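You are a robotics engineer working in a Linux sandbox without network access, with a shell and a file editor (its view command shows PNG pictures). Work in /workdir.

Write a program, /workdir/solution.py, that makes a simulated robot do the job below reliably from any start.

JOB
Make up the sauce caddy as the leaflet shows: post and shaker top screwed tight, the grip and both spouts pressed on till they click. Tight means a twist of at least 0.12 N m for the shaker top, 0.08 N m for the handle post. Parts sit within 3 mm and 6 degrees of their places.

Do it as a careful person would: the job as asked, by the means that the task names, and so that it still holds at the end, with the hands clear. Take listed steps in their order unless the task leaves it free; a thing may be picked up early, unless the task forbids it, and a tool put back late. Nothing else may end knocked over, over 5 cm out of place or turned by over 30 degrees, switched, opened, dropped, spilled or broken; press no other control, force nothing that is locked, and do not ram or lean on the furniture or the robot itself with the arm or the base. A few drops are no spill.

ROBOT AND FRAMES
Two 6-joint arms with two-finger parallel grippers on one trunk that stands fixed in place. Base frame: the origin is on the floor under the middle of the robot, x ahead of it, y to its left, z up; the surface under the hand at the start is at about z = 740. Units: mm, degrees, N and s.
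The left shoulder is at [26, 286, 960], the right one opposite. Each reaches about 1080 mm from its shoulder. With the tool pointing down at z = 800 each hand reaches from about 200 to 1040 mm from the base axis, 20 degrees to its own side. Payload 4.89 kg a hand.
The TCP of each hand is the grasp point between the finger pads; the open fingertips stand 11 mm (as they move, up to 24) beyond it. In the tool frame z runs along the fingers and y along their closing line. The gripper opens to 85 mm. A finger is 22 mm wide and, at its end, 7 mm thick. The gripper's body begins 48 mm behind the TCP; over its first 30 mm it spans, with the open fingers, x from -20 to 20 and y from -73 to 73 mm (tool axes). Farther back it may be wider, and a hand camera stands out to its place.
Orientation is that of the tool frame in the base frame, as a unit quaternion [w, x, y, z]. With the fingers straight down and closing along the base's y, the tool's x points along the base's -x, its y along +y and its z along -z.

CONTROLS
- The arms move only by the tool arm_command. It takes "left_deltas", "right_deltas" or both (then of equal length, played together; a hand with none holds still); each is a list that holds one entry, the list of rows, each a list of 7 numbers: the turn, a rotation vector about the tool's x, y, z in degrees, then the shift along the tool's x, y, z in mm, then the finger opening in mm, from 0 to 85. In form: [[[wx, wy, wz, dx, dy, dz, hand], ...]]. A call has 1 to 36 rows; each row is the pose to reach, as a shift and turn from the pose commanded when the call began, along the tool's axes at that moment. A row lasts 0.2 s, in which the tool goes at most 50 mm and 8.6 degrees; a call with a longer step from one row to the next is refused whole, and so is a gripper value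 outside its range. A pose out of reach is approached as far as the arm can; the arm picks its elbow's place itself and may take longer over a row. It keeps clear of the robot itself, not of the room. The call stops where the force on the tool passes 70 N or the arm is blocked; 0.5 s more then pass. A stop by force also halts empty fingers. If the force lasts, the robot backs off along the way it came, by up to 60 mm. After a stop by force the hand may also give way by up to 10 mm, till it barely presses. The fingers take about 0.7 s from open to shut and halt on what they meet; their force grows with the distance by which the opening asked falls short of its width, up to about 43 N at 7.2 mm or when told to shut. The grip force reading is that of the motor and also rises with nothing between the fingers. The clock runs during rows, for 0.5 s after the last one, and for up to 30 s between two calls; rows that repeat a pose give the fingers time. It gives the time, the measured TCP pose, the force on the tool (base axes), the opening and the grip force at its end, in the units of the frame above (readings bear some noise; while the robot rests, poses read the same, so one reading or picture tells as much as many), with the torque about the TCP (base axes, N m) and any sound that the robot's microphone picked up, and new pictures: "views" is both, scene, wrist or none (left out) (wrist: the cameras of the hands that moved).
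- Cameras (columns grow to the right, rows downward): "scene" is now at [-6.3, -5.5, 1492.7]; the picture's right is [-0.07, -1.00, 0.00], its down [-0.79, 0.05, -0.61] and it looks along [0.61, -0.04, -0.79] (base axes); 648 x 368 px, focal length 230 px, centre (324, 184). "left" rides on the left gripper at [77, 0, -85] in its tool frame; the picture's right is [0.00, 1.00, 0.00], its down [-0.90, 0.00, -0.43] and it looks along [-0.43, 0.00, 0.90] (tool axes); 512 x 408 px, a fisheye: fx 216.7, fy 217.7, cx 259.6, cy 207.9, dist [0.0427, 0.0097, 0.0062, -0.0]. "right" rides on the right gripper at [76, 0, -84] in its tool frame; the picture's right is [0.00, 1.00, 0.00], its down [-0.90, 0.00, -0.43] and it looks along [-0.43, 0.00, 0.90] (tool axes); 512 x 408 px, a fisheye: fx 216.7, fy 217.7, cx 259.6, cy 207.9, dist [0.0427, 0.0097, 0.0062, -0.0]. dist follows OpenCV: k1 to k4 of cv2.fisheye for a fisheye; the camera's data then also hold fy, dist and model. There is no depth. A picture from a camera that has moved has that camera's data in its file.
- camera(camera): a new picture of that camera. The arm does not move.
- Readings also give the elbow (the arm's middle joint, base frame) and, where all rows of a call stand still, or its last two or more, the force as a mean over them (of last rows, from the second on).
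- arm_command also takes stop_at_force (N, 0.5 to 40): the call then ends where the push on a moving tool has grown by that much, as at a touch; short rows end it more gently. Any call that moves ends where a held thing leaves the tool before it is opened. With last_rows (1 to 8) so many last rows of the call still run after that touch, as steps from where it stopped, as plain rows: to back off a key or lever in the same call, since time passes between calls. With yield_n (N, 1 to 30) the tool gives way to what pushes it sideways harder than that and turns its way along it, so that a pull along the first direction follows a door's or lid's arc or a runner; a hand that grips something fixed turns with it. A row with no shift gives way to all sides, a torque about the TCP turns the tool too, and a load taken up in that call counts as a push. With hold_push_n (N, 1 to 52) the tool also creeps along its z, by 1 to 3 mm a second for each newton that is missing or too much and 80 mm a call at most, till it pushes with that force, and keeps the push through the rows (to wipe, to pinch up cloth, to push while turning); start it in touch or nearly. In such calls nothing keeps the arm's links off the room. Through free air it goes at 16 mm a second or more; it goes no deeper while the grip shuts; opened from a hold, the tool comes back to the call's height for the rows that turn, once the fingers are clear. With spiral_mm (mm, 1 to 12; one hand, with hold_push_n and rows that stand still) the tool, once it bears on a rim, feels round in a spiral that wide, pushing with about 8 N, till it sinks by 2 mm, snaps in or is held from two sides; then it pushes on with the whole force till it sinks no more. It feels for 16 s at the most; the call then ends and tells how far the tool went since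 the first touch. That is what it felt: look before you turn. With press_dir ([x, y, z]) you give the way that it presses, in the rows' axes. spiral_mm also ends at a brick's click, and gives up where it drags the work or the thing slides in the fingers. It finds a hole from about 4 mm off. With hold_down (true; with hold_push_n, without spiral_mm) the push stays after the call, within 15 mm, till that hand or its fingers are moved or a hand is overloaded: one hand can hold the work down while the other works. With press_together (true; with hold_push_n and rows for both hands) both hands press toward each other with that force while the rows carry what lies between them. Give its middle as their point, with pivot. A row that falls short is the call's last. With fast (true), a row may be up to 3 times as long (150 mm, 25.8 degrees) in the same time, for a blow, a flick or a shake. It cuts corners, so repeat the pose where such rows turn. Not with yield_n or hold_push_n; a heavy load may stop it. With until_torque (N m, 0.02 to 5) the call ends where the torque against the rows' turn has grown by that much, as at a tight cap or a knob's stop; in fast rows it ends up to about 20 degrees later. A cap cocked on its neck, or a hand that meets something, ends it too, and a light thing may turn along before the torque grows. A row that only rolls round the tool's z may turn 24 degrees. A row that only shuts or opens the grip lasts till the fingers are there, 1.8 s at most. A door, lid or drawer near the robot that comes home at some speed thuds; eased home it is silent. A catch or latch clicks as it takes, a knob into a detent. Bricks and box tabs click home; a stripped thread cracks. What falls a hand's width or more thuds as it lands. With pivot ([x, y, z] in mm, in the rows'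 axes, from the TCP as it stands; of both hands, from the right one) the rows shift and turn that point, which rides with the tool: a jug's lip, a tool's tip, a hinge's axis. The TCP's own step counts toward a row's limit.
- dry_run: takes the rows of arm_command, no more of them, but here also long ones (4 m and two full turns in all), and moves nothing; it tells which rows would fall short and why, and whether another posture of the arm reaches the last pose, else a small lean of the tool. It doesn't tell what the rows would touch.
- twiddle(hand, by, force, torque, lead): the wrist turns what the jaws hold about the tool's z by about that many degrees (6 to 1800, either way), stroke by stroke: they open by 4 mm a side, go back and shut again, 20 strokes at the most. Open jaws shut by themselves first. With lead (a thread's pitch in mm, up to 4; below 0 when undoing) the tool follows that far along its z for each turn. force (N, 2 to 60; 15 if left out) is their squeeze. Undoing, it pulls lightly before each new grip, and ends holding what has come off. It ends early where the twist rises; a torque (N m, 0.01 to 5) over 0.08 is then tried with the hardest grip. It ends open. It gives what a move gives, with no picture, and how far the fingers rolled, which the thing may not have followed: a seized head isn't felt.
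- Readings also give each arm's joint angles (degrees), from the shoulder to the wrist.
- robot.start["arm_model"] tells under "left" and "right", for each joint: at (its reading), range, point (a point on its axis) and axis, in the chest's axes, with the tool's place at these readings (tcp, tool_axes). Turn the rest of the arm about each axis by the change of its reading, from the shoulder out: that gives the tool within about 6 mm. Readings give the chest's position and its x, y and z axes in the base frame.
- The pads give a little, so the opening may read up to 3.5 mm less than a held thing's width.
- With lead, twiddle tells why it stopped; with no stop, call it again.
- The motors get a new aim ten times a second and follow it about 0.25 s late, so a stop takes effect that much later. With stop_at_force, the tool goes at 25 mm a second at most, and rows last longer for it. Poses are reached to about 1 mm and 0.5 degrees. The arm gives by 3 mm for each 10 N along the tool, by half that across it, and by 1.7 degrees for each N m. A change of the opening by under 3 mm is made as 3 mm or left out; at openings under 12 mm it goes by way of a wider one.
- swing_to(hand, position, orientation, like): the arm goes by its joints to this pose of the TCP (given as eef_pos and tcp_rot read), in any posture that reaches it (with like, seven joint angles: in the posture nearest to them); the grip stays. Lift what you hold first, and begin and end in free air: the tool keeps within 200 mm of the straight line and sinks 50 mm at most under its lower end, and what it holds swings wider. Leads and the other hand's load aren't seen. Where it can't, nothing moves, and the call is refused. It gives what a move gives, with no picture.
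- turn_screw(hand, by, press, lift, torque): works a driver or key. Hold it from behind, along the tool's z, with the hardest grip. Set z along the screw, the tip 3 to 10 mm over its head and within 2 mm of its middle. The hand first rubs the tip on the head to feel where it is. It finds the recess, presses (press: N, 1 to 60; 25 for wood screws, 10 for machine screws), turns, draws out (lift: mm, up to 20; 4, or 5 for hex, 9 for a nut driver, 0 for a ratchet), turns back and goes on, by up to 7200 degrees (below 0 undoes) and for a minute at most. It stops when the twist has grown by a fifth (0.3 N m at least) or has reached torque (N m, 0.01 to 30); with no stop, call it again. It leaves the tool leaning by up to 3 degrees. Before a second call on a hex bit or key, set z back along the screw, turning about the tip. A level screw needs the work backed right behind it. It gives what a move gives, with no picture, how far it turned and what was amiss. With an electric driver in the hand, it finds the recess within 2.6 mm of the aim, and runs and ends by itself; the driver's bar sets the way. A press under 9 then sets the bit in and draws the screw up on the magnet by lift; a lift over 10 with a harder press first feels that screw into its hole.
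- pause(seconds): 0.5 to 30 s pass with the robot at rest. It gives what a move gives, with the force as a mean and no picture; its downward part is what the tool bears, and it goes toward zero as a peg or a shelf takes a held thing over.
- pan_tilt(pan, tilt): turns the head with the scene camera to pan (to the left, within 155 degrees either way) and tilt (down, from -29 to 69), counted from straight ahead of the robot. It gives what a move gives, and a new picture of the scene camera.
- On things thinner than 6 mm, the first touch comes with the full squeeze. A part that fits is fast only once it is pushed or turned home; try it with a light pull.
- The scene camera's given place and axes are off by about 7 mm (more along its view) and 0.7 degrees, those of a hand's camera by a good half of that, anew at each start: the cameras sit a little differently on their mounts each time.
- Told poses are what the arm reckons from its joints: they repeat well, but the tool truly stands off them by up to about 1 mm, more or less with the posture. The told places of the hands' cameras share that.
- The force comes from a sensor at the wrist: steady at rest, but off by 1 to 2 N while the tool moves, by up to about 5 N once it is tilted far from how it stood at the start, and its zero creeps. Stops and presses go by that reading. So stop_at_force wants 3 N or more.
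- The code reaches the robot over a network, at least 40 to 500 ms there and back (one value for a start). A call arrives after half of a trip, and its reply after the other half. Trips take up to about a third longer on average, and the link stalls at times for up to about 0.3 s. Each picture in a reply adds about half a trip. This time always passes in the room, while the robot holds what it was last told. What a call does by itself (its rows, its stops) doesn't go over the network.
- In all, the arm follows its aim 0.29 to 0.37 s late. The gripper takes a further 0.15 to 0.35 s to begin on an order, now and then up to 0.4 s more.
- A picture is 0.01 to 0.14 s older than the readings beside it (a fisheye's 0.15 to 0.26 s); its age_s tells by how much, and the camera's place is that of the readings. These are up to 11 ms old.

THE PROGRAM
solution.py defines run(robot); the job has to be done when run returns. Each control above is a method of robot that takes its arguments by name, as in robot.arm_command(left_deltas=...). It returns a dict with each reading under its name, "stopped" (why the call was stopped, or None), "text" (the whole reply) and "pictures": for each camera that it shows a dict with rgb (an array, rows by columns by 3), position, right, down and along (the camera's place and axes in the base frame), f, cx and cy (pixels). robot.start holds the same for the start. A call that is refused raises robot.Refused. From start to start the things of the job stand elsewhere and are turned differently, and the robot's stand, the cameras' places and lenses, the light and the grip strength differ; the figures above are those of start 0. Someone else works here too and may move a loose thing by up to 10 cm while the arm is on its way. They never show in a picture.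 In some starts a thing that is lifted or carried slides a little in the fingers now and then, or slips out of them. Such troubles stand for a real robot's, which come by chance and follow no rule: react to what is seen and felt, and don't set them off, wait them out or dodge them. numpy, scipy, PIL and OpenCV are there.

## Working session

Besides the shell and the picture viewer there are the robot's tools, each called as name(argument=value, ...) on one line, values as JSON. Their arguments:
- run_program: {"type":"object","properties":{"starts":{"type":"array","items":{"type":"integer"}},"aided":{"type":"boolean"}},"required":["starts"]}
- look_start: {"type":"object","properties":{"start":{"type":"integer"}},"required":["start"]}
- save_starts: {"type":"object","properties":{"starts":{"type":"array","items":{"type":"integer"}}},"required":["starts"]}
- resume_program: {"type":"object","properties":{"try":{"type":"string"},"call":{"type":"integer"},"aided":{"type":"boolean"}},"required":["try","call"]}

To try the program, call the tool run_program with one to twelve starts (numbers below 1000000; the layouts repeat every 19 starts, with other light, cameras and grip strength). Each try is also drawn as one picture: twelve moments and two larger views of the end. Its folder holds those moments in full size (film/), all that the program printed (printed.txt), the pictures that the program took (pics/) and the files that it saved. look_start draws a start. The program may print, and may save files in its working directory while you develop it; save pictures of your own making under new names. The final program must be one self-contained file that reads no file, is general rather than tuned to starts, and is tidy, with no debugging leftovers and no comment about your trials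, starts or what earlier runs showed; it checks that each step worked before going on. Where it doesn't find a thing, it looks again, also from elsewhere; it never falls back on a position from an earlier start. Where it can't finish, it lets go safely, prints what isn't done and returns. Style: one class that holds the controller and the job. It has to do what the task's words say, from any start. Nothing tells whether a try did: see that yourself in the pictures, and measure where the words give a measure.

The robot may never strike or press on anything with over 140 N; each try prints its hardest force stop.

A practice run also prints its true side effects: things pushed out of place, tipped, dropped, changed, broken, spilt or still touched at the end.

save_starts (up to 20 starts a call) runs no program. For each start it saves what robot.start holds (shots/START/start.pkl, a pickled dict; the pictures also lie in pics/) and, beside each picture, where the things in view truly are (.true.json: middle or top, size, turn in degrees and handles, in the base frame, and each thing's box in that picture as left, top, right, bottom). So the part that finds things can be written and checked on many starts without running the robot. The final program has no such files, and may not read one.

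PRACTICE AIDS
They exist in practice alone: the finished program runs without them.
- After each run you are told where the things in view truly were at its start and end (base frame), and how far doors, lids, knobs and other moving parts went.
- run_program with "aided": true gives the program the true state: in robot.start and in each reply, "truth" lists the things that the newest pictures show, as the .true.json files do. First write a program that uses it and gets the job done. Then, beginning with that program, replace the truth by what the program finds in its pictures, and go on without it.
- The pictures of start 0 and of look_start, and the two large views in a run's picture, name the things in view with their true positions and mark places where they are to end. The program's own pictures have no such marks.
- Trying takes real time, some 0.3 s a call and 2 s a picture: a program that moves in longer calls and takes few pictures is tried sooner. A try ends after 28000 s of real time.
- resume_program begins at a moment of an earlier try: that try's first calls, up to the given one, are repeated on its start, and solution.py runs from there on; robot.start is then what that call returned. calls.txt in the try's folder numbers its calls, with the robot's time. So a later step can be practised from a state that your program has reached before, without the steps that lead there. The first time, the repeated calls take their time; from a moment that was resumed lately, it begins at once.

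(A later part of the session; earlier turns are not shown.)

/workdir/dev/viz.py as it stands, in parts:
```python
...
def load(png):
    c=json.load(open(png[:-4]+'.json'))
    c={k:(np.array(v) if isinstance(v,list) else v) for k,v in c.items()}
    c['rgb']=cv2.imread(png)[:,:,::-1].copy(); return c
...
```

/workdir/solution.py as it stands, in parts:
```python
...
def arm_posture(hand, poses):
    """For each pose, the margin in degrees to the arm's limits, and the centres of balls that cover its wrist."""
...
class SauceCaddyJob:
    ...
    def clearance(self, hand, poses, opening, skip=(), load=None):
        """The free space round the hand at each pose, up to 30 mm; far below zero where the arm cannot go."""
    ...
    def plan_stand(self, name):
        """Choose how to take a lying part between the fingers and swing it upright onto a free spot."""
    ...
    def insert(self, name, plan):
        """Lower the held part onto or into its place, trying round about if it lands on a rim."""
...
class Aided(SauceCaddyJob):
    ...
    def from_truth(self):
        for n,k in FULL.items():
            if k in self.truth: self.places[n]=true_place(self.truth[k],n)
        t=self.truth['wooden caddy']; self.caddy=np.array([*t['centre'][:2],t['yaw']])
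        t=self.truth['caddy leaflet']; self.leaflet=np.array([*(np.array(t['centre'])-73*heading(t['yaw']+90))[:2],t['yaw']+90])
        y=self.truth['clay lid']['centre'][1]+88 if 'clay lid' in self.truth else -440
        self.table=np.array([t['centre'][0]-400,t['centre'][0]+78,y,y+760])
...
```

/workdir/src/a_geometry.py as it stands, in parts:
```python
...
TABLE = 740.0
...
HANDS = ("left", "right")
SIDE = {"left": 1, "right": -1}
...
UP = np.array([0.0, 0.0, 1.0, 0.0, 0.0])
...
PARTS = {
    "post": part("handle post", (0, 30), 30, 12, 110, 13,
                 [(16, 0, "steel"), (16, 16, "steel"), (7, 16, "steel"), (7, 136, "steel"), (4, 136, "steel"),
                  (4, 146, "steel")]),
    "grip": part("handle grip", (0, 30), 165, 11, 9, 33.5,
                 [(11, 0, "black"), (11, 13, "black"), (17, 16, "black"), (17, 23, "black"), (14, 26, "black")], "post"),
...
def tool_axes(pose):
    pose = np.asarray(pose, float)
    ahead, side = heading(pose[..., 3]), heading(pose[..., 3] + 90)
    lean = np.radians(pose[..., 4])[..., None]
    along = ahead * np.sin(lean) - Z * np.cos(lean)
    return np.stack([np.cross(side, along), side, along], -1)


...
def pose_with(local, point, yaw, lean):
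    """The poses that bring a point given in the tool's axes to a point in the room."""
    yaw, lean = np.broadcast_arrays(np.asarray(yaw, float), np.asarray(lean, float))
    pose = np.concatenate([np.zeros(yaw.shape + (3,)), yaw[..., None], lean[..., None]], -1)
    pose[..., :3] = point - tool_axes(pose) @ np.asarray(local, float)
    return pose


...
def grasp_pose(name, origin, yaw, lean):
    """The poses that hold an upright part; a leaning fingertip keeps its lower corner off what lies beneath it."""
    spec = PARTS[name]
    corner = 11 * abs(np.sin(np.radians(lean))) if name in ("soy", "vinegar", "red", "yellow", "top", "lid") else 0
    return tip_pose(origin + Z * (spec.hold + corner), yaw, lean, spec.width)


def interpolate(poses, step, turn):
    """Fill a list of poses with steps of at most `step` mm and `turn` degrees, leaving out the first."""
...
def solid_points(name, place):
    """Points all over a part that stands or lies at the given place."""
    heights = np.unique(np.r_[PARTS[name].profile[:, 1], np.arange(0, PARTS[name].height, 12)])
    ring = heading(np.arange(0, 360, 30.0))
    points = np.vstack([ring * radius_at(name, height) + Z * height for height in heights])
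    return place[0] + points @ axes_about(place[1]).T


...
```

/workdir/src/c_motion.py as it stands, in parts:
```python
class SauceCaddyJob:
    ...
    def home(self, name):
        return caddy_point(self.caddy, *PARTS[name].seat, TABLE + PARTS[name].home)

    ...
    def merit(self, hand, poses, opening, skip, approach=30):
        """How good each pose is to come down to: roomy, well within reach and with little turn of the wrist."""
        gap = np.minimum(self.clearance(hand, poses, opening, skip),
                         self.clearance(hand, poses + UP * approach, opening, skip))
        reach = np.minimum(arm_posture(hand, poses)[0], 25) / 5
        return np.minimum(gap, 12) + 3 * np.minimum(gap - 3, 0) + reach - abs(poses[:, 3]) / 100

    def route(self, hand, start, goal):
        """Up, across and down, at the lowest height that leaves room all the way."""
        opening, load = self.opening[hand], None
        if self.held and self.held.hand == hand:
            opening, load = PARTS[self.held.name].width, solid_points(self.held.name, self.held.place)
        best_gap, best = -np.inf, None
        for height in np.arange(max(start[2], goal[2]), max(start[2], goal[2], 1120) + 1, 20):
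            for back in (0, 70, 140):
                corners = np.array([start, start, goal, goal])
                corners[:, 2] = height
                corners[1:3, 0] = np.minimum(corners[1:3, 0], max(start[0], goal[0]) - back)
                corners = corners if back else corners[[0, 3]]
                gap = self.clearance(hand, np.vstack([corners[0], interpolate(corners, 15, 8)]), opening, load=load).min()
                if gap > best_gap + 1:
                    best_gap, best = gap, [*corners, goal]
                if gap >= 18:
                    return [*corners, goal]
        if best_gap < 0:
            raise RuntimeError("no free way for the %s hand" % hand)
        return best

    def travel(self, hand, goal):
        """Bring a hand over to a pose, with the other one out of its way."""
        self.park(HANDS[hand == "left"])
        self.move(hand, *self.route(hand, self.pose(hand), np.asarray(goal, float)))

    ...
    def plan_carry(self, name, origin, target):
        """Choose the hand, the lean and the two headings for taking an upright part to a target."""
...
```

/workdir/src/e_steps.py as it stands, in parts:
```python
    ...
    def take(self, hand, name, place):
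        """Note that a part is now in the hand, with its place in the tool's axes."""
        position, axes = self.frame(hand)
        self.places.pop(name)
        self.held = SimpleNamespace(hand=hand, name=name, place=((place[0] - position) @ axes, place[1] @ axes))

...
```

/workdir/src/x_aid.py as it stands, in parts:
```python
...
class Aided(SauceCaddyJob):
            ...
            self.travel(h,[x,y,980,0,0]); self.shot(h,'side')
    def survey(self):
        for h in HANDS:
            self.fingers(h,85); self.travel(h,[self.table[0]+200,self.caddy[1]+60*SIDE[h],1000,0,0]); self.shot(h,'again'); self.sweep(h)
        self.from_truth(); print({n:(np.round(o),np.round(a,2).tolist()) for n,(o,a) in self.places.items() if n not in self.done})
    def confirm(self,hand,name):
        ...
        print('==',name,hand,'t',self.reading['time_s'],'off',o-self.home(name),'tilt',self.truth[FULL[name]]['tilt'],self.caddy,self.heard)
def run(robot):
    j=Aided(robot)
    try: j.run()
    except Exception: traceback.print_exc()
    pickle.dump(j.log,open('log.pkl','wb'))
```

run_program(starts=[0,1], aided=true)

```text
start 0: the program ran to its end; ended at 629 s after 352 calls; force stops 0; side effects: none; picture: runs/022_start0/film.png
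truly, at the start (base frame, mm): wooden caddy middle [530.0, -11.0, 761.0], turned -90.0 degrees; soy bottle middle [740.0, -281.0, 794.0], turned -55.0 degrees; vinegar bottle middle [633.0, -261.0, 799.0], turned 88.0 degrees; chilli pot middle [384.0, 34.0, 766.0], turned -115.0 degrees; pepper shaker middle [565.0, 235.0, 776.0], turned 20.0 degrees; toothpick holder middle [425.0, 200.0, 776.0], turned 49.0 degrees; chilli pot lid middle [457.0, -292.0, 754.0], turned -19.0 degrees; handle post middle [566.0, -269.0, 751.0], turned 98.0 degrees; handle grip middle [390.0, -135.0, 753.0], turned -117.0 degrees; red spout middle [408.0, -205.0, 756.0], turned 28.0 degrees; yellow spout middle [342.0, -40.0, 756.0], turned -79.0 degrees; shaker top middle [495.0, 226.0, 749.0], turned -170.0 degrees; caddy leaflet middle [712.0, 62.0, 883.0], turned -88.0 degrees; clay lid middle [545.0, -463.0, 754.0], turned -90.0 degrees; tea strainer middle [545.0, -550.0, 765.0], turned -90.0 degrees; clay cup middle [545.0, -636.0, 765.0], turned -90.0 degrees
truly, at the end (base frame, mm): wooden caddy middle [532.0, -11.0, 761.0], turned -91.0 degrees; soy bottle middle [564.0, 58.0, 804.0], turned -99.0 degrees; vinegar bottle middle [562.0, -80.0, 809.0], turned 43.0 degrees; chilli pot middle [503.0, 58.0, 776.0], turned 125.0 degrees; pepper shaker middle [503.0, -10.0, 786.0], turned -103.0 degrees; toothpick holder middle [501.0, -78.0, 786.0], turned -11.0 degrees; chilli pot lid middle [504.0, 57.0, 809.0], turned -109.0 degrees; handle post middle [562.0, -11.0, 843.0], turned 89.0 degrees; handle grip middle [562.0, -11.0, 918.0], turned 153.0 degrees; red spout middle [564.0, 58.0, 865.0], turned -17.0 degrees; yellow spout middle [562.0, -80.0, 875.0], turned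 -140.0 degrees; shaker top middle [503.0, -10.0, 823.0], turned 157.0 degrees; tea strainer middle [545.0, -550.0, 765.0], turned -90.0 degrees; tea tray middle [360.0, -605.0, 747.0], turned 0.0 degrees; clay lid middle [545.0, -463.0, 754.0], turned -90.0 degrees; clay cup middle [545.0, -636.0, 765.0], turned -90.0 degrees
truly, parts that move: light switch rocker turns from -7 (shut) to 7 (open) degrees: 7 at the start, 7 to 7 on the way, 7 at the end; door lever turns from 0 (shut) to 40 (open) degrees: -0 at the start, -0 to -0 on the way, -0 at the end
red True [1.  1.6 8.9] [-0.3, -0.3, 0.5]
    feel red True [0.1 1.1 0.7] [-0.4, -0.4, 1.4]
    push 12 t 358.1 left [563.2  57.4 875.   44.8   0.3] F [-0.1, -0.3, 11.2] w 28.0 
    push 20 t 359.9 left [563.6  57.6 874.1  44.8   0.2] F [-2.1, -0.8, 19.6] w 28.0 snap
== red left t 363.5 off [0.8 1.5 0.5] tilt 0 [532. -11. -91.] ['snap']
    in hand yellow [ 0.1 -0.6 -1. ] [ 0.2 -0.  -0. ] 
    feel yellow True [ 1.1 -0.6  0.9] [-0.8, 0.3, 1.2]
    push 12 t 387.8 left [562.5 -80.6 885.8  45.2  -0.2] F [-2.3, 1.6, 13.1] w 28.0 
    push 20 t 389.7 left [562.7 -80.8 885.7  45.2  -0.2] F [-2.8, 2.0, 19.2] w 28.0 
    push 25 t 402.8 left [563.1 -81.2 899.9 -45.    0.5] F [-2.5, 1.6, 25.9] w 13.2 
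    push 33 t 404.7 left [563.1 -81.3 899.7 -45.    0.7] F [-2.1, 2.5, 32.0] w 13.2 
    push 41 t 406.5 left [563.3 -81.6 898.9 -45.    0.7] F [-4.0, 4.5, 40.1] w 13.6 snap
== yellow left t 408.6 off [ 1.2 -0.5  0.5] tilt 0 [532. -11. -91.] ['snap']
    in hand pot [0.1 0.1 0.3] [-0.  -0.2 -0. ] 
    feel pot True [ 0.5 -0.4  0. ] [0.0, -0.1, 0.5]
== pot left t 436.8 off [-0.2  0.5  0. ] tilt 0 [532. -11. -91.] []
    in hand shaker [-0.6 -0.1 -1. ] [ 0.2  0.  -0. ] 
    feel shaker True [ 0.5 -0.3 -0.6] [0.0, 0.0, 0.3]
== shaker left t 463.4 off [-0.  -0.5 -0.5] tilt 0 [532. -11. -91.] []
    in hand picks [ 0.8  0.1 -0.2] [ 0.2 -0.2  0. ] 
    feel picks True [0.5 0.8 0.3] [-0.7, -0.3, 1.2]
== picks right t 495.3 off [0.2 0.5 0. ] tilt 0 [532. -11. -91.] []
    in hand top [-0.5  0.6 -0.5] [ 0.1 -0.2 -0. ] 
    feel top True [ 0.5 -0.3  5.1] [-0.7, -0.2, 1.5]
    stroke top turned 120 twist 0.053 t 535.8 right [498.6  -4.2 845.6 -59.8  19.9] F [-1.1, -1.0, 9.8] w 34.8 
    stroke top turned 240 twist 0.053 t 547.5 right [498.5  -3.4 843.9 -59.7  20.3] F [-1.6, -0.1, 11.0] w 34.8 
    stroke top turned 360 twist 0.086 t 559.2 right [498.6  -3.5 843.2 -60.   20.1] F [-2.1, -1.5, 10.9] w 34.8 
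    stroke top turned 480 twist 0.076 t 570.9 right [498.4  -3.2 842.2 -59.9  19.5] F [-3.2, 0.3, 10.6] w 34.8 
    stroke top turned 560 twist 0.142 t 580.7 right [494.7  -7.1 841.6 -19.8  20.8] F [-2.5, 1.3, 12.0] w 34.8 
    stroke top turned 620 twist 0.251 t 590.2 right [494.5  -9.6 839.8   0.4  20.3] F [-4.3, -1.0, 19.1] w 34.8 
== top right t 593.8 off [1.  0.5 0.4] tilt 0 [532. -11. -91.] []
    in hand lid [-0.1 -0.1  0.5] [0.1 0.1 0. ] 
    feel lid True [-0.  -0.3  0.2] [-0.6, -0.1, 0.6]
== lid left t 624.9 off [ 0.8 -0.5  0. ] tilt 0 [532. -11. -91.] []
not done: []

start 1: the program ran to its end; ended at 176 s after 104 calls; force stops 0; side effects: none; picture: runs/022_start1/film.png
truly, at the start (base frame, mm): wooden caddy middle [593.0, -119.0, 761.0], turned -89.0 degrees; soy bottle middle [759.0, -380.0, 794.0], turned 110.0 degrees; vinegar bottle middle [563.0, -360.0, 799.0], turned -168.0 degrees; chilli pot middle [580.0, 54.0, 766.0], turned 121.0 degrees; pepper shaker middle [624.0, 154.0, 776.0], turned -142.0 degrees; toothpick holder middle [493.0, 18.0, 776.0], turned -85.0 degrees; chilli pot lid middle [435.0, -411.0, 754.0], turned 103.0 degrees; handle post middle [430.0, -273.0, 751.0], turned -98.0 degrees; handle grip middle [412.0, -49.0, 753.0], turned 53.0 degrees; red spout middle [353.0, -361.0, 756.0], turned 40.0 degrees; yellow spout middle [419.0, 85.0, 756.0], turned 175.0 degrees; shaker top middle [445.0, -157.0, 749.0], turned 71.0 degrees; clay lid middle [595.0, -563.0, 754.0], turned -90.0 degrees; caddy leaflet middle [758.0, -70.0, 883.0], turned -88.0 degrees; tea strainer middle [595.0, -650.0, 765.0], turned -90.0 degrees; clay cup middle [595.0, -736.0, 765.0], turned -90.0 degrees
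truly, at the end (base frame, mm): wooden caddy middle [593.0, -119.0, 761.0], turned -89.0 degrees; soy bottle middle [759.0, -380.0, 794.0], turned 110.0 degrees; vinegar bottle middle [563.0, -360.0, 799.0], turned -168.0 degrees; chilli pot middle [580.0, 54.0, 766.0], turned 121.0 degrees; pepper shaker middle [624.0, 154.0, 776.0], turned -142.0 degrees; toothpick holder middle [493.0, 18.0, 776.0], turned -85.0 degrees; chilli pot lid middle [435.0, -411.0, 754.0], turned 103.0 degrees; handle post middle [430.0, -273.0, 751.0], turned -98.0 degrees; handle grip middle [412.0, -49.0, 753.0], turned 53.0 degrees; red spout middle [353.0, -361.0, 756.0], turned 40.0 degrees; yellow spout middle [419.0, 85.0, 756.0], turned 175.0 degrees; shaker top middle [445.0, -157.0, 749.0], turned 71.0 degrees; clay lid middle [595.0, -563.0, 754.0], turned -90.0 degrees; tea tray middle [410.0, -705.0, 747.0], turned 0.0 degrees; tea strainer middle [595.0, -650.0, 765.0], turned -90.0 degrees; clay cup middle [595.0, -736.0, 765.0], turned -90.0 degrees
truly, parts that move: door lever turns from 0 (shut) to 40 (open) degrees: -0 at the start, -0 to -0 on the way, -0 at the end; light switch rocker turns from -7 (shut) to 7 (open) degrees: 7 at the start, 7 to 7 on the way, 7 at the end
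1.0]), 'picks': (array([493.,  18., 740.]), [0.0, 0.0, 1.0]), 'lid': (array([ 435., -411.,  740.]), [0.0, 0.0, 1.0]), 'post': (array([ 440., -201.,  757.]), [-0.14, -0.99, -0.09]), 'grip': (array([412., -49., 740.]), [0.0, 0.0, 1.0]), 'red': (array([ 353., -361.,  740.]), [0.0, 0.0, 1.0]), 'yellow': (array([419.,  85., 740.]), [0.0, 0.0, 1.0]), 'top': (array([ 445., -157.,  740.]), [0.0, 0.0, 1.0])}
handle post: no free way for the left hand
{'soy': (array([ 759., -380.,  740.]), [0.0, 0.0, 1.0]), 'vinegar': (array([ 563., -360.,  740.]), [0.0, 0.0, 1.0]), 'pot': (array([580.,  54., 740.]), [0.0, 0.0, 1.0]), 'shaker': (array([624., 154., 740.]), [0.0, 0.0, 1.0]), 'picks': (array([493.,  18., 740.]), [0.0, 0.0, 1.0]), 'lid': (array([ 435., -411.,  740.]), [0.0, 0.0, 1.0]), 'post': (array([ 440., -201.,  757.]), [-0.14, -0.99, -0.09]), 'grip': (array([412., -49., 740.]), [0.0, 0.0, 1.0]), 'red': (array([ 353., -361.,  740.]), [0.0, 0.0, 1.0]), 'yellow': (array([419.,  85., 740.]), [0.0, 0.0, 1.0]), 'top': (array([ 445., -157.,  740.]), [0.0, 0.0, 1.0])}
handle post: no free way for the left hand
{'soy': (array([ 759., -380.,  740.]), [0.0, 0.0, 1.0]), 'vinegar': (array([ 563., -360.,  740.]), [0.0, 0.0, 1.0]), 'pot': (array([580.,  54., 740.]), [0.0, 0.0, 1.0]), 'shaker': (array([624., 154., 740.]), [0.0, 0.0, 1.0]), 'picks': (array([493.,  18., 740.]), [0.0, 0.0, 1.0]), 'lid': (array([ 435., -411.,  740.]), [0.0, 0.0, 1.0]), 'post': (array([ 440., -201.,  757.]), [-0.14, -0.99, -0.09]), 'grip': (array([412., -49., 740.]), [0.0, 0.0, 1.0]), 'red': (array([ 353., -361.,  740.]), [0.0, 0.0, 1.0]), 'yellow': (array([419.,  85., 740.]), [0.0, 0.0, 1.0]), 'top': (array([ 445., -157.,  740.]), [0.0, 0.0, 1.0])}
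handle post: no free way for the left hand
{'soy': (array([ 759., -380.,  740.]), [0.0, 0.0, 1.0]), 'vinegar': (array([ 563., -360.,  740.]), [0.0, 0.0, 1.0]), 'pot': (array([580.,  54., 740.]), [0.0, 0.0, 1.0]), 'shaker': (array([624., 154., 740.]), [0.0, 0.0, 1.0]), 'picks': (array([493.,  18., 740.]), [0.0, 0.0, 1.0]), 'lid': (array([ 435., -411.,  740.]), [0.0, 0.0, 1.0]), 'post': (array([ 440., -201.,  757.]), [-0.14, -0.99, -0.09]), 'grip': (array([412., -49., 740.]), [0.0, 0.0, 1.0]), 'red': (array([ 353., -361.,  740.]), [0.0, 0.0, 1.0]), 'yellow': (array([419.,  85., 740.]), [0.0, 0.0, 1.0]), 'top': (array([ 445., -157.,  740.]), [0.0, 0.0, 1.0])}
not done: ['post', 'grip', 'soy', 'vinegar', 'red', 'yellow', 'pot', 'shaker', 'picks', 'top', 'lid']
```

```bash
cd /workdir; cat runs/022_start0/printed.txt | cut -c1-220 | head -40; cut -c1-200 runs/022_start1/printed.txt | head; ls runs/022_start0 ; tail -30 runs/022_start1/calls.txt | cut -c1-200
```

```text
    in hand post [-1.5 -0.9  1. ] [ 0.6  0.2 -0.7] SLID
    feel post True [-22.   29.6   0.1] [0.8, -1.5, 0.2]
    in hand post [-0.2  0.   0. ] [ 0.3 -0.2 -0. ] 
    feel post True [ 0.5 -0.2  4.3] [-0.6, 0.6, -0.3]
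    stroke post turned 180 twist 0.030 t 105.5 left [ 560.8  -10.3  908.1 -119.7   -0. ] F [-1.7, 3.8, 6.6] w 12.8 
    stroke post turned 360 twist 0.030 t 120.4 left [ 561.6  -10.   907.8 -119.7    0. ] F [0.2, 6.1, 5.9] w 12.8 
    stroke post turned 540 twist 0.041 t 135.3 left [ 561.4  -11.   906.1 -120.3   -0.4] F [2.2, -0.5, 6.1] w 12.8 
    stroke post turned 720 twist 0.040 t 150.3 left [ 561.8  -10.7  906.4 -119.9   -0.2] F [2.5, 0.6, 6.1] w 12.8 
    stroke post turned 900 twist 0.019 t 165.0 left [ 561.5  -10.8  905.3 -119.7    0.4] F [2.0, 0.0, 8.2] w 12.8 
    stroke post turned 1080 twist 0.030 t 179.9 left [ 561.7  -10.2  904.9 -120.1   -0.4] F [2.2, 2.4, 6.0] w 12.8 
    stroke post turned 1260 twist 0.010 t 195.2 left [ 561.8  -10.4  904.9 -120.     0. ] F [2.6, 2.4, 3.7] w 12.8 
    stroke post turned 1440 twist 0.160 t 210.8 left [ 561.8  -10.7  903.8 -119.8   -0.2] F [-1.4, 3.0, 7.2] w 12.8 
    stroke post turned 1500 twist 0.220 t 222.9 left [560.9 -10.8 903.6   0.2   0.1] F [1.2, -0.8, 3.9] w 12.8 
== post left t 226.7 off [0.  0.5 0. ] tilt 0 [532. -11. -91.] []
    in hand grip [ 1.1 -0.2  0.3] [-0.1 -0.  -0. ] 
    feel grip True [0.2 0.3 1.6] [-0.1, -0.1, 1.1]
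    push 12 t 252.0 left [562.3 -11.7 938.6   0.    0. ] F [0.2, 1.0, 12.6] w 33.2 
    push 20 t 253.8 left [562.4 -11.8 938.5   0.    0. ] F [-0.5, 2.0, 19.3] w 33.2 
    push 25 t 264.5 left [562.5 -11.6 956.    0.1   0.1] F [-3.4, 2.3, 25.4] w 13.2 
    push 33 t 266.4 left [562.1 -11.3 955.2   0.1   0.1] F [-5.2, 3.5, 33.8] w 13.6 snap
== grip left t 268.5 off [0.  0.5 0. ] tilt 0 [532. -11. -91.] ['snap']
    in hand soy [0.6 1.4 0.1] [-0.9 -0.7  0.2] 
    feel soy True [0.8 0.6 0.1] [-0.4, -0.3, -0.9]
== soy right t 293.3 off [0.8 0.5 0. ] tilt 0 [532. -11. -91.] []
    in hand vinegar [ 0.2  0.5 -0.2] [-0.4 -0.3  0. ] 
    feel vinegar True [ 0.7 -0.7  0.3] [-0.7, -0.3, 0.6]
== vinegar right t 317.7 off [ 1.2 -0.5  0. ] tilt 0 [532. -11. -91.] []
    in hand red [-0.  -0.6 -0.6] [ 0.4 -0.2  0. ] 
    feel red True [0.4 0.2 8.2] [-0.1, -0.2, 0.6]
    feel red True [2.6 0.1 9.5] [-0.4, -0.2, 0.9]
    feel red True [1.  1.6 8.9] [-0.3, -0.3, 0.5]
    feel red True [0.1 1.1 0.7] [-0.4, -0.4, 1.4]
    push 12 t 358.1 left [563.2  57.4 875.   44.8   0.3] F [-0.1, -0.3, 11.2] w 28.0 
    push 20 t 359.9 left [563.6  57.6 874.1  44.8   0.2] F [-2.1, -0.8, 19.6] w 28.0 snap
== red left t 363.5 off [0.8 1.5 0.5] tilt 0 [532. -11. -91.] ['snap']
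    in hand yellow [ 0.1 -0.6 -1. ] [ 0.2 -0.  -0. ] 
    feel yellow True [ 1.1 -0.6  0.9] [-0.8, 0.3, 1.2]
    push 12 t 387.8 left [562.5 -80.6 885.8  45.2  -0.2] F [-2.3, 1.6, 13.1] w 28.0 
    push 20 t 389.7 left [562.7 -80.8 885.7  45.2  -0.2] F [-2.8, 2.0, 19.2] w 28.0 
    push 25 t 402.8 left [563.1 -81.2 899.9 -45.    0.5] F [-2.5, 1.6, 25.9] w 13.2 
handle post: no free way for the left hand
{'soy': (array([ 759., -380.,  740.]), [0.0, 0.0, 1.0]), 'vinegar': (array([ 563., -360.,  740.]), [0.0, 0.0, 1.0]), 'pot': (array([580.,  54., 740.]), [0.0, 0.0, 1.0]), 'shaker': (array([624., 154., 
handle post: no free way for the left hand
{'soy': (array([ 759., -380.,  740.]), [0.0, 0.0, 1.0]), 'vinegar': (array([ 563., -360.,  740.]), [0.0, 0.0, 1.0]), 'pot': (array([580.,  54., 740.]), [0.0, 0.0, 1.0]), 'shaker': (array([624., 154., 
handle post: no free way for the left hand
{'soy': (array([ 759., -380.,  740.]), [0.0, 0.0, 1.0]), 'vinegar': (array([ 563., -360.,  740.]), [0.0, 0.0, 1.0]), 'pot': (array([580.,  54., 740.]), [0.0, 0.0, 1.0]), 'shaker': (array([624., 154., 
handle post: no free way for the left hand
{'soy': (array([ 759., -380.,  740.]), [0.0, 0.0, 1.0]), 'vinegar': (array([ 563., -360.,  740.]), [0.0, 0.0, 1.0]), 'pot': (array([580.,  54., 740.]), [0.0, 0.0, 1.0]), 'shaker': (array([624., 154., 
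not done: ['post', 'grip', 'soy', 'vinegar', 'red', 'yellow', 'pot', 'shaker', 'picks', 'top', 'lid']
calls.txt
film
film.png
log.pkl
pics
printed.txt
solution.py
75 129.6 s arm_command
76 129.9 s camera
77 131.0 s arm_command
78 134.1 s arm_command
79 136.9 s arm_command
80 137.2 s camera
81 139.5 s arm_command
82 139.7 s camera
83 141.9 s arm_command
84 142.1 s camera
85 144.8 s arm_command
86 147.1 s arm_command
87 148.6 s arm_command
88 149.6 s arm_command
89 151.3 s arm_command
90 155.1 s arm_command
91 155.3 s camera
92 158.7 s arm_command
93 158.9 s camera
94 161.1 s arm_command
95 161.3 s camera
96 162.4 s arm_command
97 165.4 s arm_command
98 168.3 s arm_command
99 168.5 s camera
100 170.9 s arm_command
101 171.1 s camera
102 173.2 s arm_command
103 173.5 s camera
104 175.8 s arm_command
```

View /workdir/runs/022_start0/film.png

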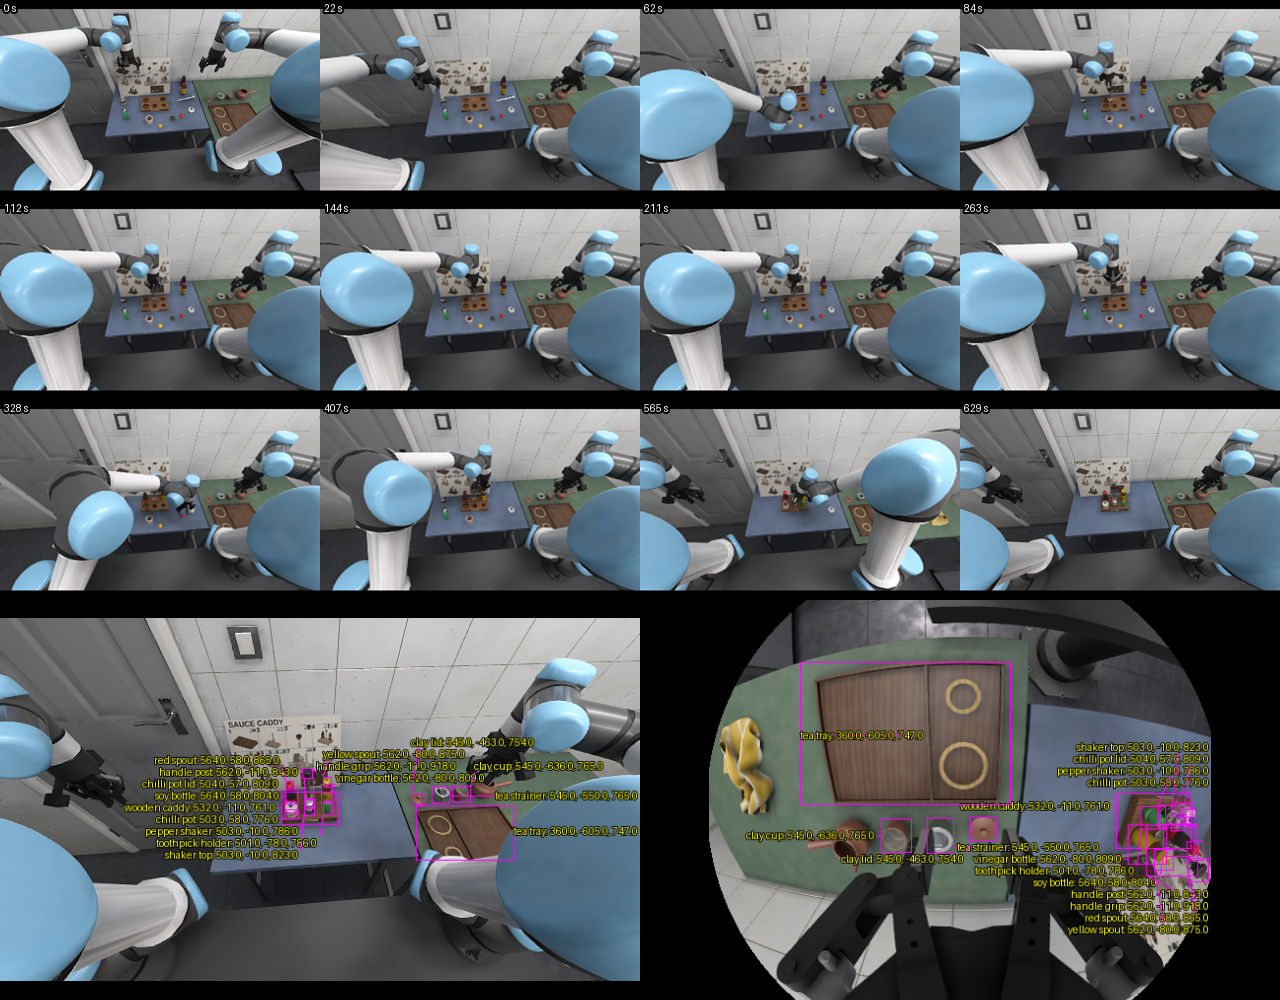

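```bash
cd /workdir && cat dev/t_plan2.py; cat > dev/dbg1.py <<'E'
import pickle,sys
sys.path.insert(0,'.')
import solution as S, numpy as np
from types import SimpleNamespace as NS
log=pickle.load(open('runs/022_start1/log.pkl','rb'))
for e in log: print(e['tag'],e['hand'],np.round(e['reading'][e['hand']+'_eef_pos']),len(e['seen']))
e=log[-1]
j=S.Aided(NS(start=dict(e['reading'],truth=list(e['truth'].values()))))
j.from_truth()
print(j.table,j.leaflet,j.caddy)
p=j.plan_stand('post'); print(p)
j.opening[p.hand]=34
for z in (0,25,45,65,100,140,200): print(z,j.clearance(p.hand,p.pick+S.UP*z,34),j.clearance(p.hand,p.pick+S.UP*z,34,('post',)),S.arm_posture(p.hand,(p.pick+S.UP*z)[None])[0])
E
python3 dev/dbg1.py
```

```text
import sys,json,pickle,time; sys.path.insert(0,'.')
from solution import *
class R: pass
for s in range(19):
    r=R(); r.start=pickle.load(open(f'shots/{s}/start.pkl','rb')); j=Aided(r)
    j.truth={t['name']:t for f in ('scene','left','right') for t in json.load(open(f'shots/{s}/pics/000_{f}.true.json'))['things']}
    j.truth.setdefault('caddy leaflet',{'centre':[{9:820,15:900}.get(s,0),30,883],'yaw':-90})
    j.from_truth(); t=time.time(); out=[]
    for n in PARTS:
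        if n=='post':
            p=j.plan_stand(n); out.append('stand %s %.0f s%d'%(p.hand[0],p.merit,p.station)); j.places[n]=(p.spot,Z)
        p=j.plan_carry(n,j.places[n][0],j.home(n)); out.append('%s %s %.0f/%d'%(n[:3],p.hand[0],p.merit,p.lean)); j.places[n]=(j.home(n),Z)
        if n in THREADS:
            q=j.plan_strokes(n,j.home(n),p.hand); out.append('[%s %d %d %.0f]'%(q.hand[0],q.lean,q.sweep,q.merit))
    print(s,' '.join(out),'%.0fs'%(time.time()-t))
first left [ 500.  170. 1060.] 14
first right [ 499. -170. 1060.] 14
calib left [ 615. -119.  918.] 16
calib left [ 599. -100.  928.] 16
calib left [ 600. -138.  928.] 16
side left [685. 155. 980.] 16
side left [548. 154. 980.] 16
calib right [ 617. -120.  918.] 14
calib right [ 600. -101.  928.] 14
calib right [ 599. -138.  928.] 14
side right [ 686. -345.  980.] 15
side right [ 548. -345.  980.] 16
again left [ 558.  -58. 1000.] 16
side left [687. 154. 980.] 16
side left [547. 156. 979.] 16
again right [ 559. -179. 1000.] 14
side right [ 685. -346.  980.] 15
side right [ 548. -344.  979.] 16
again left [ 560.  -59. 1000.] 16
side left [686. 156. 980.] 16
side left [548. 155. 981.] 16
again right [ 558. -179. 1002.] 14
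side right [ 686. -345.  980.] 15
side right [ 548. -345.  980.] 16
again left [ 560.  -58. 1000.] 16
side left [686. 155. 980.] 16
side left [548. 155. 980.] 16
again right [ 559. -180. 1001.] 14
side right [ 685. -347.  979.] 15
side right [ 548. -344.  980.] 16
again left [ 556.  -60. 1000.] 16
side left [687. 154. 980.] 16
side left [548. 156. 981.] 16
again right [ 558. -178. 1001.] 14
side right [ 686. -347.  980.] 15
side right [ 548. -346.  980.] 16
[ 358.  836. -475.  285.] [685.  -72.5   2. ] [ 593. -119.  -89.]
namespace(merit=np.float64(30.385464269377458), hand='left', pick=array([ 431.8, -260.5,  768.2,   82. ,   25. ]), spot=array([ 599.5, -149.9,  770. ]), put=array([ 596.8, -134.1,  828.9,  100. ,  -70. ]), station=np.float64(50.0))
0 [9.] [30.] [26.8]
25 [9.1] [30.] [26.8]
45 [22.8] [30.] [26.8]
65 [30.] [30.] [26.1]
100 [30.] [30.] [23.4]
140 [30.] [30.] [19.2]
200 [30.] [30.] [9.5]
```

```bash
cd /workdir && python3 - <<'E'
s=open('src/c_motion.py').read()
a=s.index("    def route(self, hand, start, goal):"); b=s.index("    def travel(self, hand, goal):")
s=s[:a]+'''    def route(self, hand, start, goal):
        """Up, across and down with room all the way; if the arm allows, above anything that stands on the table."""
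        opening, load, high = self.opening[hand], None, TABLE + 160
        if self.held and self.held.hand == hand:
            opening, load = PARTS[self.held.name].width, solid_points(self.held.name, self.held.place)
            high += max(load[:, 2].max() - 20, 0)
        low = min(start[2], goal[2])
        first = max(low, high) if np.linalg.norm((goal - start)[:2]) > 30 else low
        best_gap, best = -np.inf, None
        for height in np.r_[np.arange(first, 1141, 20), np.arange(first - 20, low - 20, -20)]:
            for back in (0, 70, 140):
                corners = np.array([start, start, goal, goal])
                corners[:, 2] = np.maximum(corners[:, 2], height)
                corners[1:3, 0] = np.minimum(corners[1:3, 0], max(start[0], goal[0]) - back)
                corners = corners if back else corners[[0, 3]]
                gap = self.clearance(hand, np.vstack([corners[0], interpolate(corners, 15, 8)]), opening, load=load).min()
                if gap > best_gap + 1:
                    best_gap, best = gap, [*corners, goal]
                if gap >= 18:
                    return [*corners, goal]
        if best_gap < 0:
            raise RuntimeError("no free way for the %s hand" % hand)
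        return best

'''+s[b:]
open('src/c_motion.py','w').write(s)
s=open('src/x_aid.py').read()
s=s.replace("print({n:(np.round(o),np.round(a,2).tolist()) for n,(o,a) in self.places.items() if n not in self.done})","print('    SURVEY',{n:(np.round(o).tolist(),np.round(a,2).tolist()) for n,(o,a) in self.places.items() if n not in self.done and (n not in old or np.linalg.norm(o-old[n][0])>2)})")
s=s.replace("    def survey(self):\n","    def survey(self):\n        old=dict(self.places)\n")
s=s.replace("    pickle.dump(j.log","    pickle.dump(j.log")
s+="""    print('\\n'*3+'.'*1900)
"""
open('src/x_aid.py','w').write(s)
E
cat src/a_geometry.py src/c_motion.py src/e_steps.py src/x_aid.py > solution.py
cat > dev/t_route.py <<'E'
# kinematic dry run of the whole job with a fake robot
import sys,json,pickle,time; sys.path.insert(0,'.')
from solution import *
class R: pass
class Dry(Aided):
    def pose(self,h): return self.P[h].copy()
    def frame(self,h): return self.P[h][:3].copy(),tool_axes(self.P[h])
    def move(self,h,*poses,**kw):
        path=interpolate([self.P[h],*poses],15,8); m=arm_posture(h,path)[0].min()
        if m<0: print('   margin',h,m,poses[-1])
        self.P[h]=np.array(poses[-1],float); return False
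for s in map(int,sys.argv[1:]):
    r=R(); r.start=pickle.load(open(f'shots/{s}/start.pkl','rb')); j=Dry(r)
    j.P={h:np.array([400,500*SIDE[h],1020,0,0.]) for h in HANDS}
    j.truth={t['name']:t for f in ('scene','left','right') for t in json.load(open(f'shots/{s}/pics/000_{f}.true.json'))['things']}
    j.truth.setdefault('caddy leaflet',{'centre':[{9:820,15:900}.get(s,0),30,883],'yaw':-90})
    j.from_truth(); t=time.time(); out=[]
    try:
      for n in PARTS:
        sp=PARTS[n]
        if n=='post':
            p=j.plan_stand(n); j.opening[p.hand]=34; j.travel(p.hand,p.pick+UP*45); j.move(p.hand,p.pick); j.take(p.hand,n,j.places[n]); j.move(p.hand,p.pick+UP*25); j.travel(p.hand,p.put+UP*35); j.move(p.hand,p.put)
            j.held=None; j.places[n]=(p.spot,Z); a=p.put.copy(); a[:3]-=45*tool_axes(a)[:,2]; j.move(p.hand,a)
        p=j.plan_carry(n,j.places[n][0],j.home(n)); h=p.hand; j.opening[h]=sp.width+18
        g=grasp_pose(n,j.places[n][0],p.pick_yaw,p.lean); j.travel(h,g+UP*(sp.height-sp.hold+20)); j.move(h,g); j.take(h,n,j.places[n]); j.move(h,g+UP*25)
        g=pose_with(j.held.place[0],j.home(n),p.put_yaw,p.lean); j.travel(h,g+UP*(sp.entry+30)); j.move(h,g); j.held=None; j.places[n]=(j.home(n),Z); j.move(h,g+UP*(sp.height-sp.hold+20))
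    except RuntimeError as e: print(s,n,e)
    print(s,'%.0fs'%(time.time()-t))
E
python3 dev/t_route.py $(seq 0 18)
```

```text
0 1s
1 1s
2 1s
3 1s
4 2s
5 1s
6 2s
7 lid no free way for the left hand
7 2s
8 1s
9 1s
10 1s
11 1s
12 1s
13 2s
14 1s
15 1s
16 1s
17 1s
18 1s
```

```bash
cd /workdir && python3 - <<'E'
s=open('src/x_aid.py').read()
a=s.index("def run(robot):")
s=s[:a]+'''def run(robot):
    import io,contextlib
    j=Aided(robot); out=io.StringIO()
    with contextlib.redirect_stdout(out):
        try: j.run()
        except Exception: traceback.print_exc(file=out)
    pickle.dump(j.log,open('log.pkl','wb')); open('trace.txt','w').write(out.getvalue())
    for l in out.getvalue().splitlines():
        if not l.startswith((' ','==')) or 'MOVED' in l or 'SURVEY' in l: print(l[:200])
'''
open('src/x_aid.py','w').write(s)
E
cat src/a_geometry.py src/c_motion.py src/e_steps.py src/x_aid.py > solution.py
sed -i 's/except RuntimeError as e: print(s,n,e)/except RuntimeError as e: print(s,n,e,p,g,j.P,j.places.get(n),j.table,j.leaflet,[j.clearance(h,g+UP*z,j.opening[h]) for z in (0,30,60,100,140)])/' dev/t_route.py; python3 dev/t_route.py 7
```

```text
7 lid no free way for the left hand namespace(merit=np.float64(30.57687193653065), hand='left', lean=0, pick_yaw=np.float64(0.0), put_yaw=np.float64(-75.0)) [501.1 -31.2 835.3 -75.    0. ] {'left': array([ 380. , -424. ,  805.3,    0. ,    0. ]), 'right': array([ 400., -500., 1020.,    0.,    0.])} None [ 316.  794. -475.  285.] [643. -55.   0.] [array([10.1]), array([13.3]), array([17.7]), array([25.9]), array([30.])]
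7 2s
```

```bash
cd /workdir && python3 - <<'E'
s=open('src/c_motion.py').read()
s=s.replace("""        reach = np.minimum(arm_posture(hand, poses)[0], 25) / 5
""","""        reach = np.minimum(arm_posture(hand, poses)[0], arm_posture(hand, poses + UP * 130)[0])
        reach = np.minimum(reach, 25) / 5 - 10 * (reach < 0)
""")
open('src/c_motion.py','w').write(s)
E
cat src/a_geometry.py src/c_motion.py src/e_steps.py src/x_aid.py > solution.py; python3 dev/t_route.py $(seq 0 18) | tr '\n' ';'; python3 dev/t_plan2.py
```

```text
0 1s;1 2s;2 1s;3 2s;4 2s;5 1s;6 2s;7 1s;8 2s;9 2s;10 2s;11 1s;12 2s;13 2s;14 1s;15 2s;16 1s;17 2s;18 2s;0 stand l 24 s85 pos l 34/0 [l 0 180 125] gri l 34/0 soy r 31/12 vin r 34/0 red l 34/0 yel l 33/0 pot l 32/0 sha l 30/12 pic r 32/0 top r 31/12 [r 20 120 115] lid l 34/0 1s
1 stand l 29 s50 pos l 34/0 [l 0 180 125] gri l 34/0 soy r 34/0 vin r 34/0 red l 34/0 yel r 34/0 pot l 33/0 sha l 30/12 pic l 31/0 top l 29/0 [l 20 120 115] lid r 31/0 2s
2 stand r 33 s50 pos l 34/0 [l 0 180 125] gri r 34/0 soy r 32/0 vin r 34/0 red r 32/0 yel r 33/0 pot l 28/0 sha l 29/12 pic l 32/0 top l 29/0 [l 20 115 115] lid l 34/0 1s
3 stand l 31 s50 pos l 34/0 [l 0 180 125] gri r 34/0 soy r 34/0 vin r 34/0 red r 34/0 yel r 33/0 pot l 32/0 sha l 30/12 pic l 32/0 top l 31/12 [l 20 120 115] lid r 34/0 2s
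4 stand r 33 s50 pos l 34/0 [l 0 180 125] gri r 34/0 soy l 34/0 vin r 34/0 red r 34/0 yel l 34/0 pot l 33/0 sha r 31/12 pic l 29/0 top r 29/0 [r 20 115 115] lid l 34/0 2s
5 stand l 33 s50 pos r 34/0 [r 0 180 125] gri r 34/0 soy r 32/0 vin r 34/0 red r 32/0 yel r 34/0 pot l 31/12 sha l 29/12 pic r 32/0 top l 31/12 [l 20 120 115] lid r 34/0 1s
6 stand r 34 s50 pos l 34/0 [l 0 180 125] gri r 34/0 soy r 34/0 vin l 34/0 red l 34/0 yel l 34/0 pot r 30/0 sha r 29/12 pic l 30/0 top r 29/12 [r -20 120 115] lid r 34/0 2s
7 stand l 34 s50 pos l 34/0 [l 0 180 125] gri l 34/0 soy l 34/0 vin l 34/0 red l 34/0 yel r 34/0 pot l 30/0 sha l 29/12 pic l 31/12 top r 28/0 [r 20 100 115] lid r 28/0 1s
8 stand r 33 s50 pos l 34/0 [l 0 180 125] gri r 34/0 soy l 34/0 vin r 34/0 red l 34/0 yel l 34/0 pot r 30/12 sha l 29/12 pic r 30/0 top l 28/0 [l 20 120 115] lid l 33/0 1s
9 stand l 33 s50 pos l 34/0 [l 0 180 125] gri l 34/0 soy l 34/0 vin r 30/12 red l 34/0 yel l 34/0 pot l 34/0 sha l 31/12 pic r 29/0 top l 29/0 [l 20 115 115] lid r 34/0 2s
10 stand l 32 s50 pos l 34/0 [l 0 180 125] gri l 34/0 soy l 34/0 vin r 34/0 red l 31/0 yel l 34/0 pot r 29/0 sha r 28/12 pic l 29/0 top r 29/12 [r -20 115 115] lid r 30/12 1s
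11 stand l 33 s50 pos r 34/0 [r 0 180 125] gri r 34/0 soy r 33/0 vin r 34/0 red r 33/0 yel r 32/0 pot l 31/0 sha l 29/12 pic l 29/0 top l 30/12 [l 20 120 115] lid r 34/0 1s
12 stand r 33 s50 pos l 34/0 [l 0 180 125] gri r 34/0 soy r 34/0 vin r 34/0 red l 34/0 yel l 31/0 pot l 32/0 sha l 29/12 pic l 28/0 top r 31/12 [r 20 120 115] lid l 34/0 1s
13 stand l 27 s40 pos l 34/0 [l 0 180 125] gri l 34/0 soy l 34/0 vin l 34/0 red l 33/0 yel l 28/0 pot r 33/0 sha r 30/12 pic l 30/0 top r 29/0 [r 20 115 115] lid l 34/0 2s
14 stand r 29 s50 pos r 34/0 [r 0 180 125] gri r 34/0 soy r 34/0 vin r 31/12 red l 34/0 yel r 34/0 pot l 29/0 sha l 29/12 pic l 31/0 top r 28/0 [r 20 120 115] lid r 34/0 1s
15 stand r 34 s50 pos l 34/0 [l 0 180 125] gri l 34/0 soy r 34/0 vin r 34/0 red l 34/0 yel r 34/0 pot l 29/0 sha l 29/12 pic r 32/0 top l 29/0 [l 20 90 105] lid r 33/0 1s
16 stand r 34 s50 pos r 34/0 [r 0 180 125] gri r 34/0 soy r 34/0 vin r 34/0 red l 33/0 yel r 34/0 pot l 32/0 sha l 30/12 pic l 32/0 top l 31/12 [l 20 120 115] lid r 31/12 1s
17 stand r 33 s50 pos l 34/0 [l 0 180 125] gri l 34/0 soy l 34/0 vin r 31/12 red r 34/0 yel r 34/0 pot l 32/0 sha l 31/12 pic r 30/12 top l 29/0 [l -20 115 115] lid r 33/0 1s
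18 stand l 22 s50 pos r 34/0 [r 0 180 125] gri r 34/0 soy r 30/12 vin r 34/0 red l 34/0 yel l 31/0 pot l 31/0 sha l 29/12 pic l 29/0 top l 30/12 [l 20 115 115] lid r 34/0 1s
```

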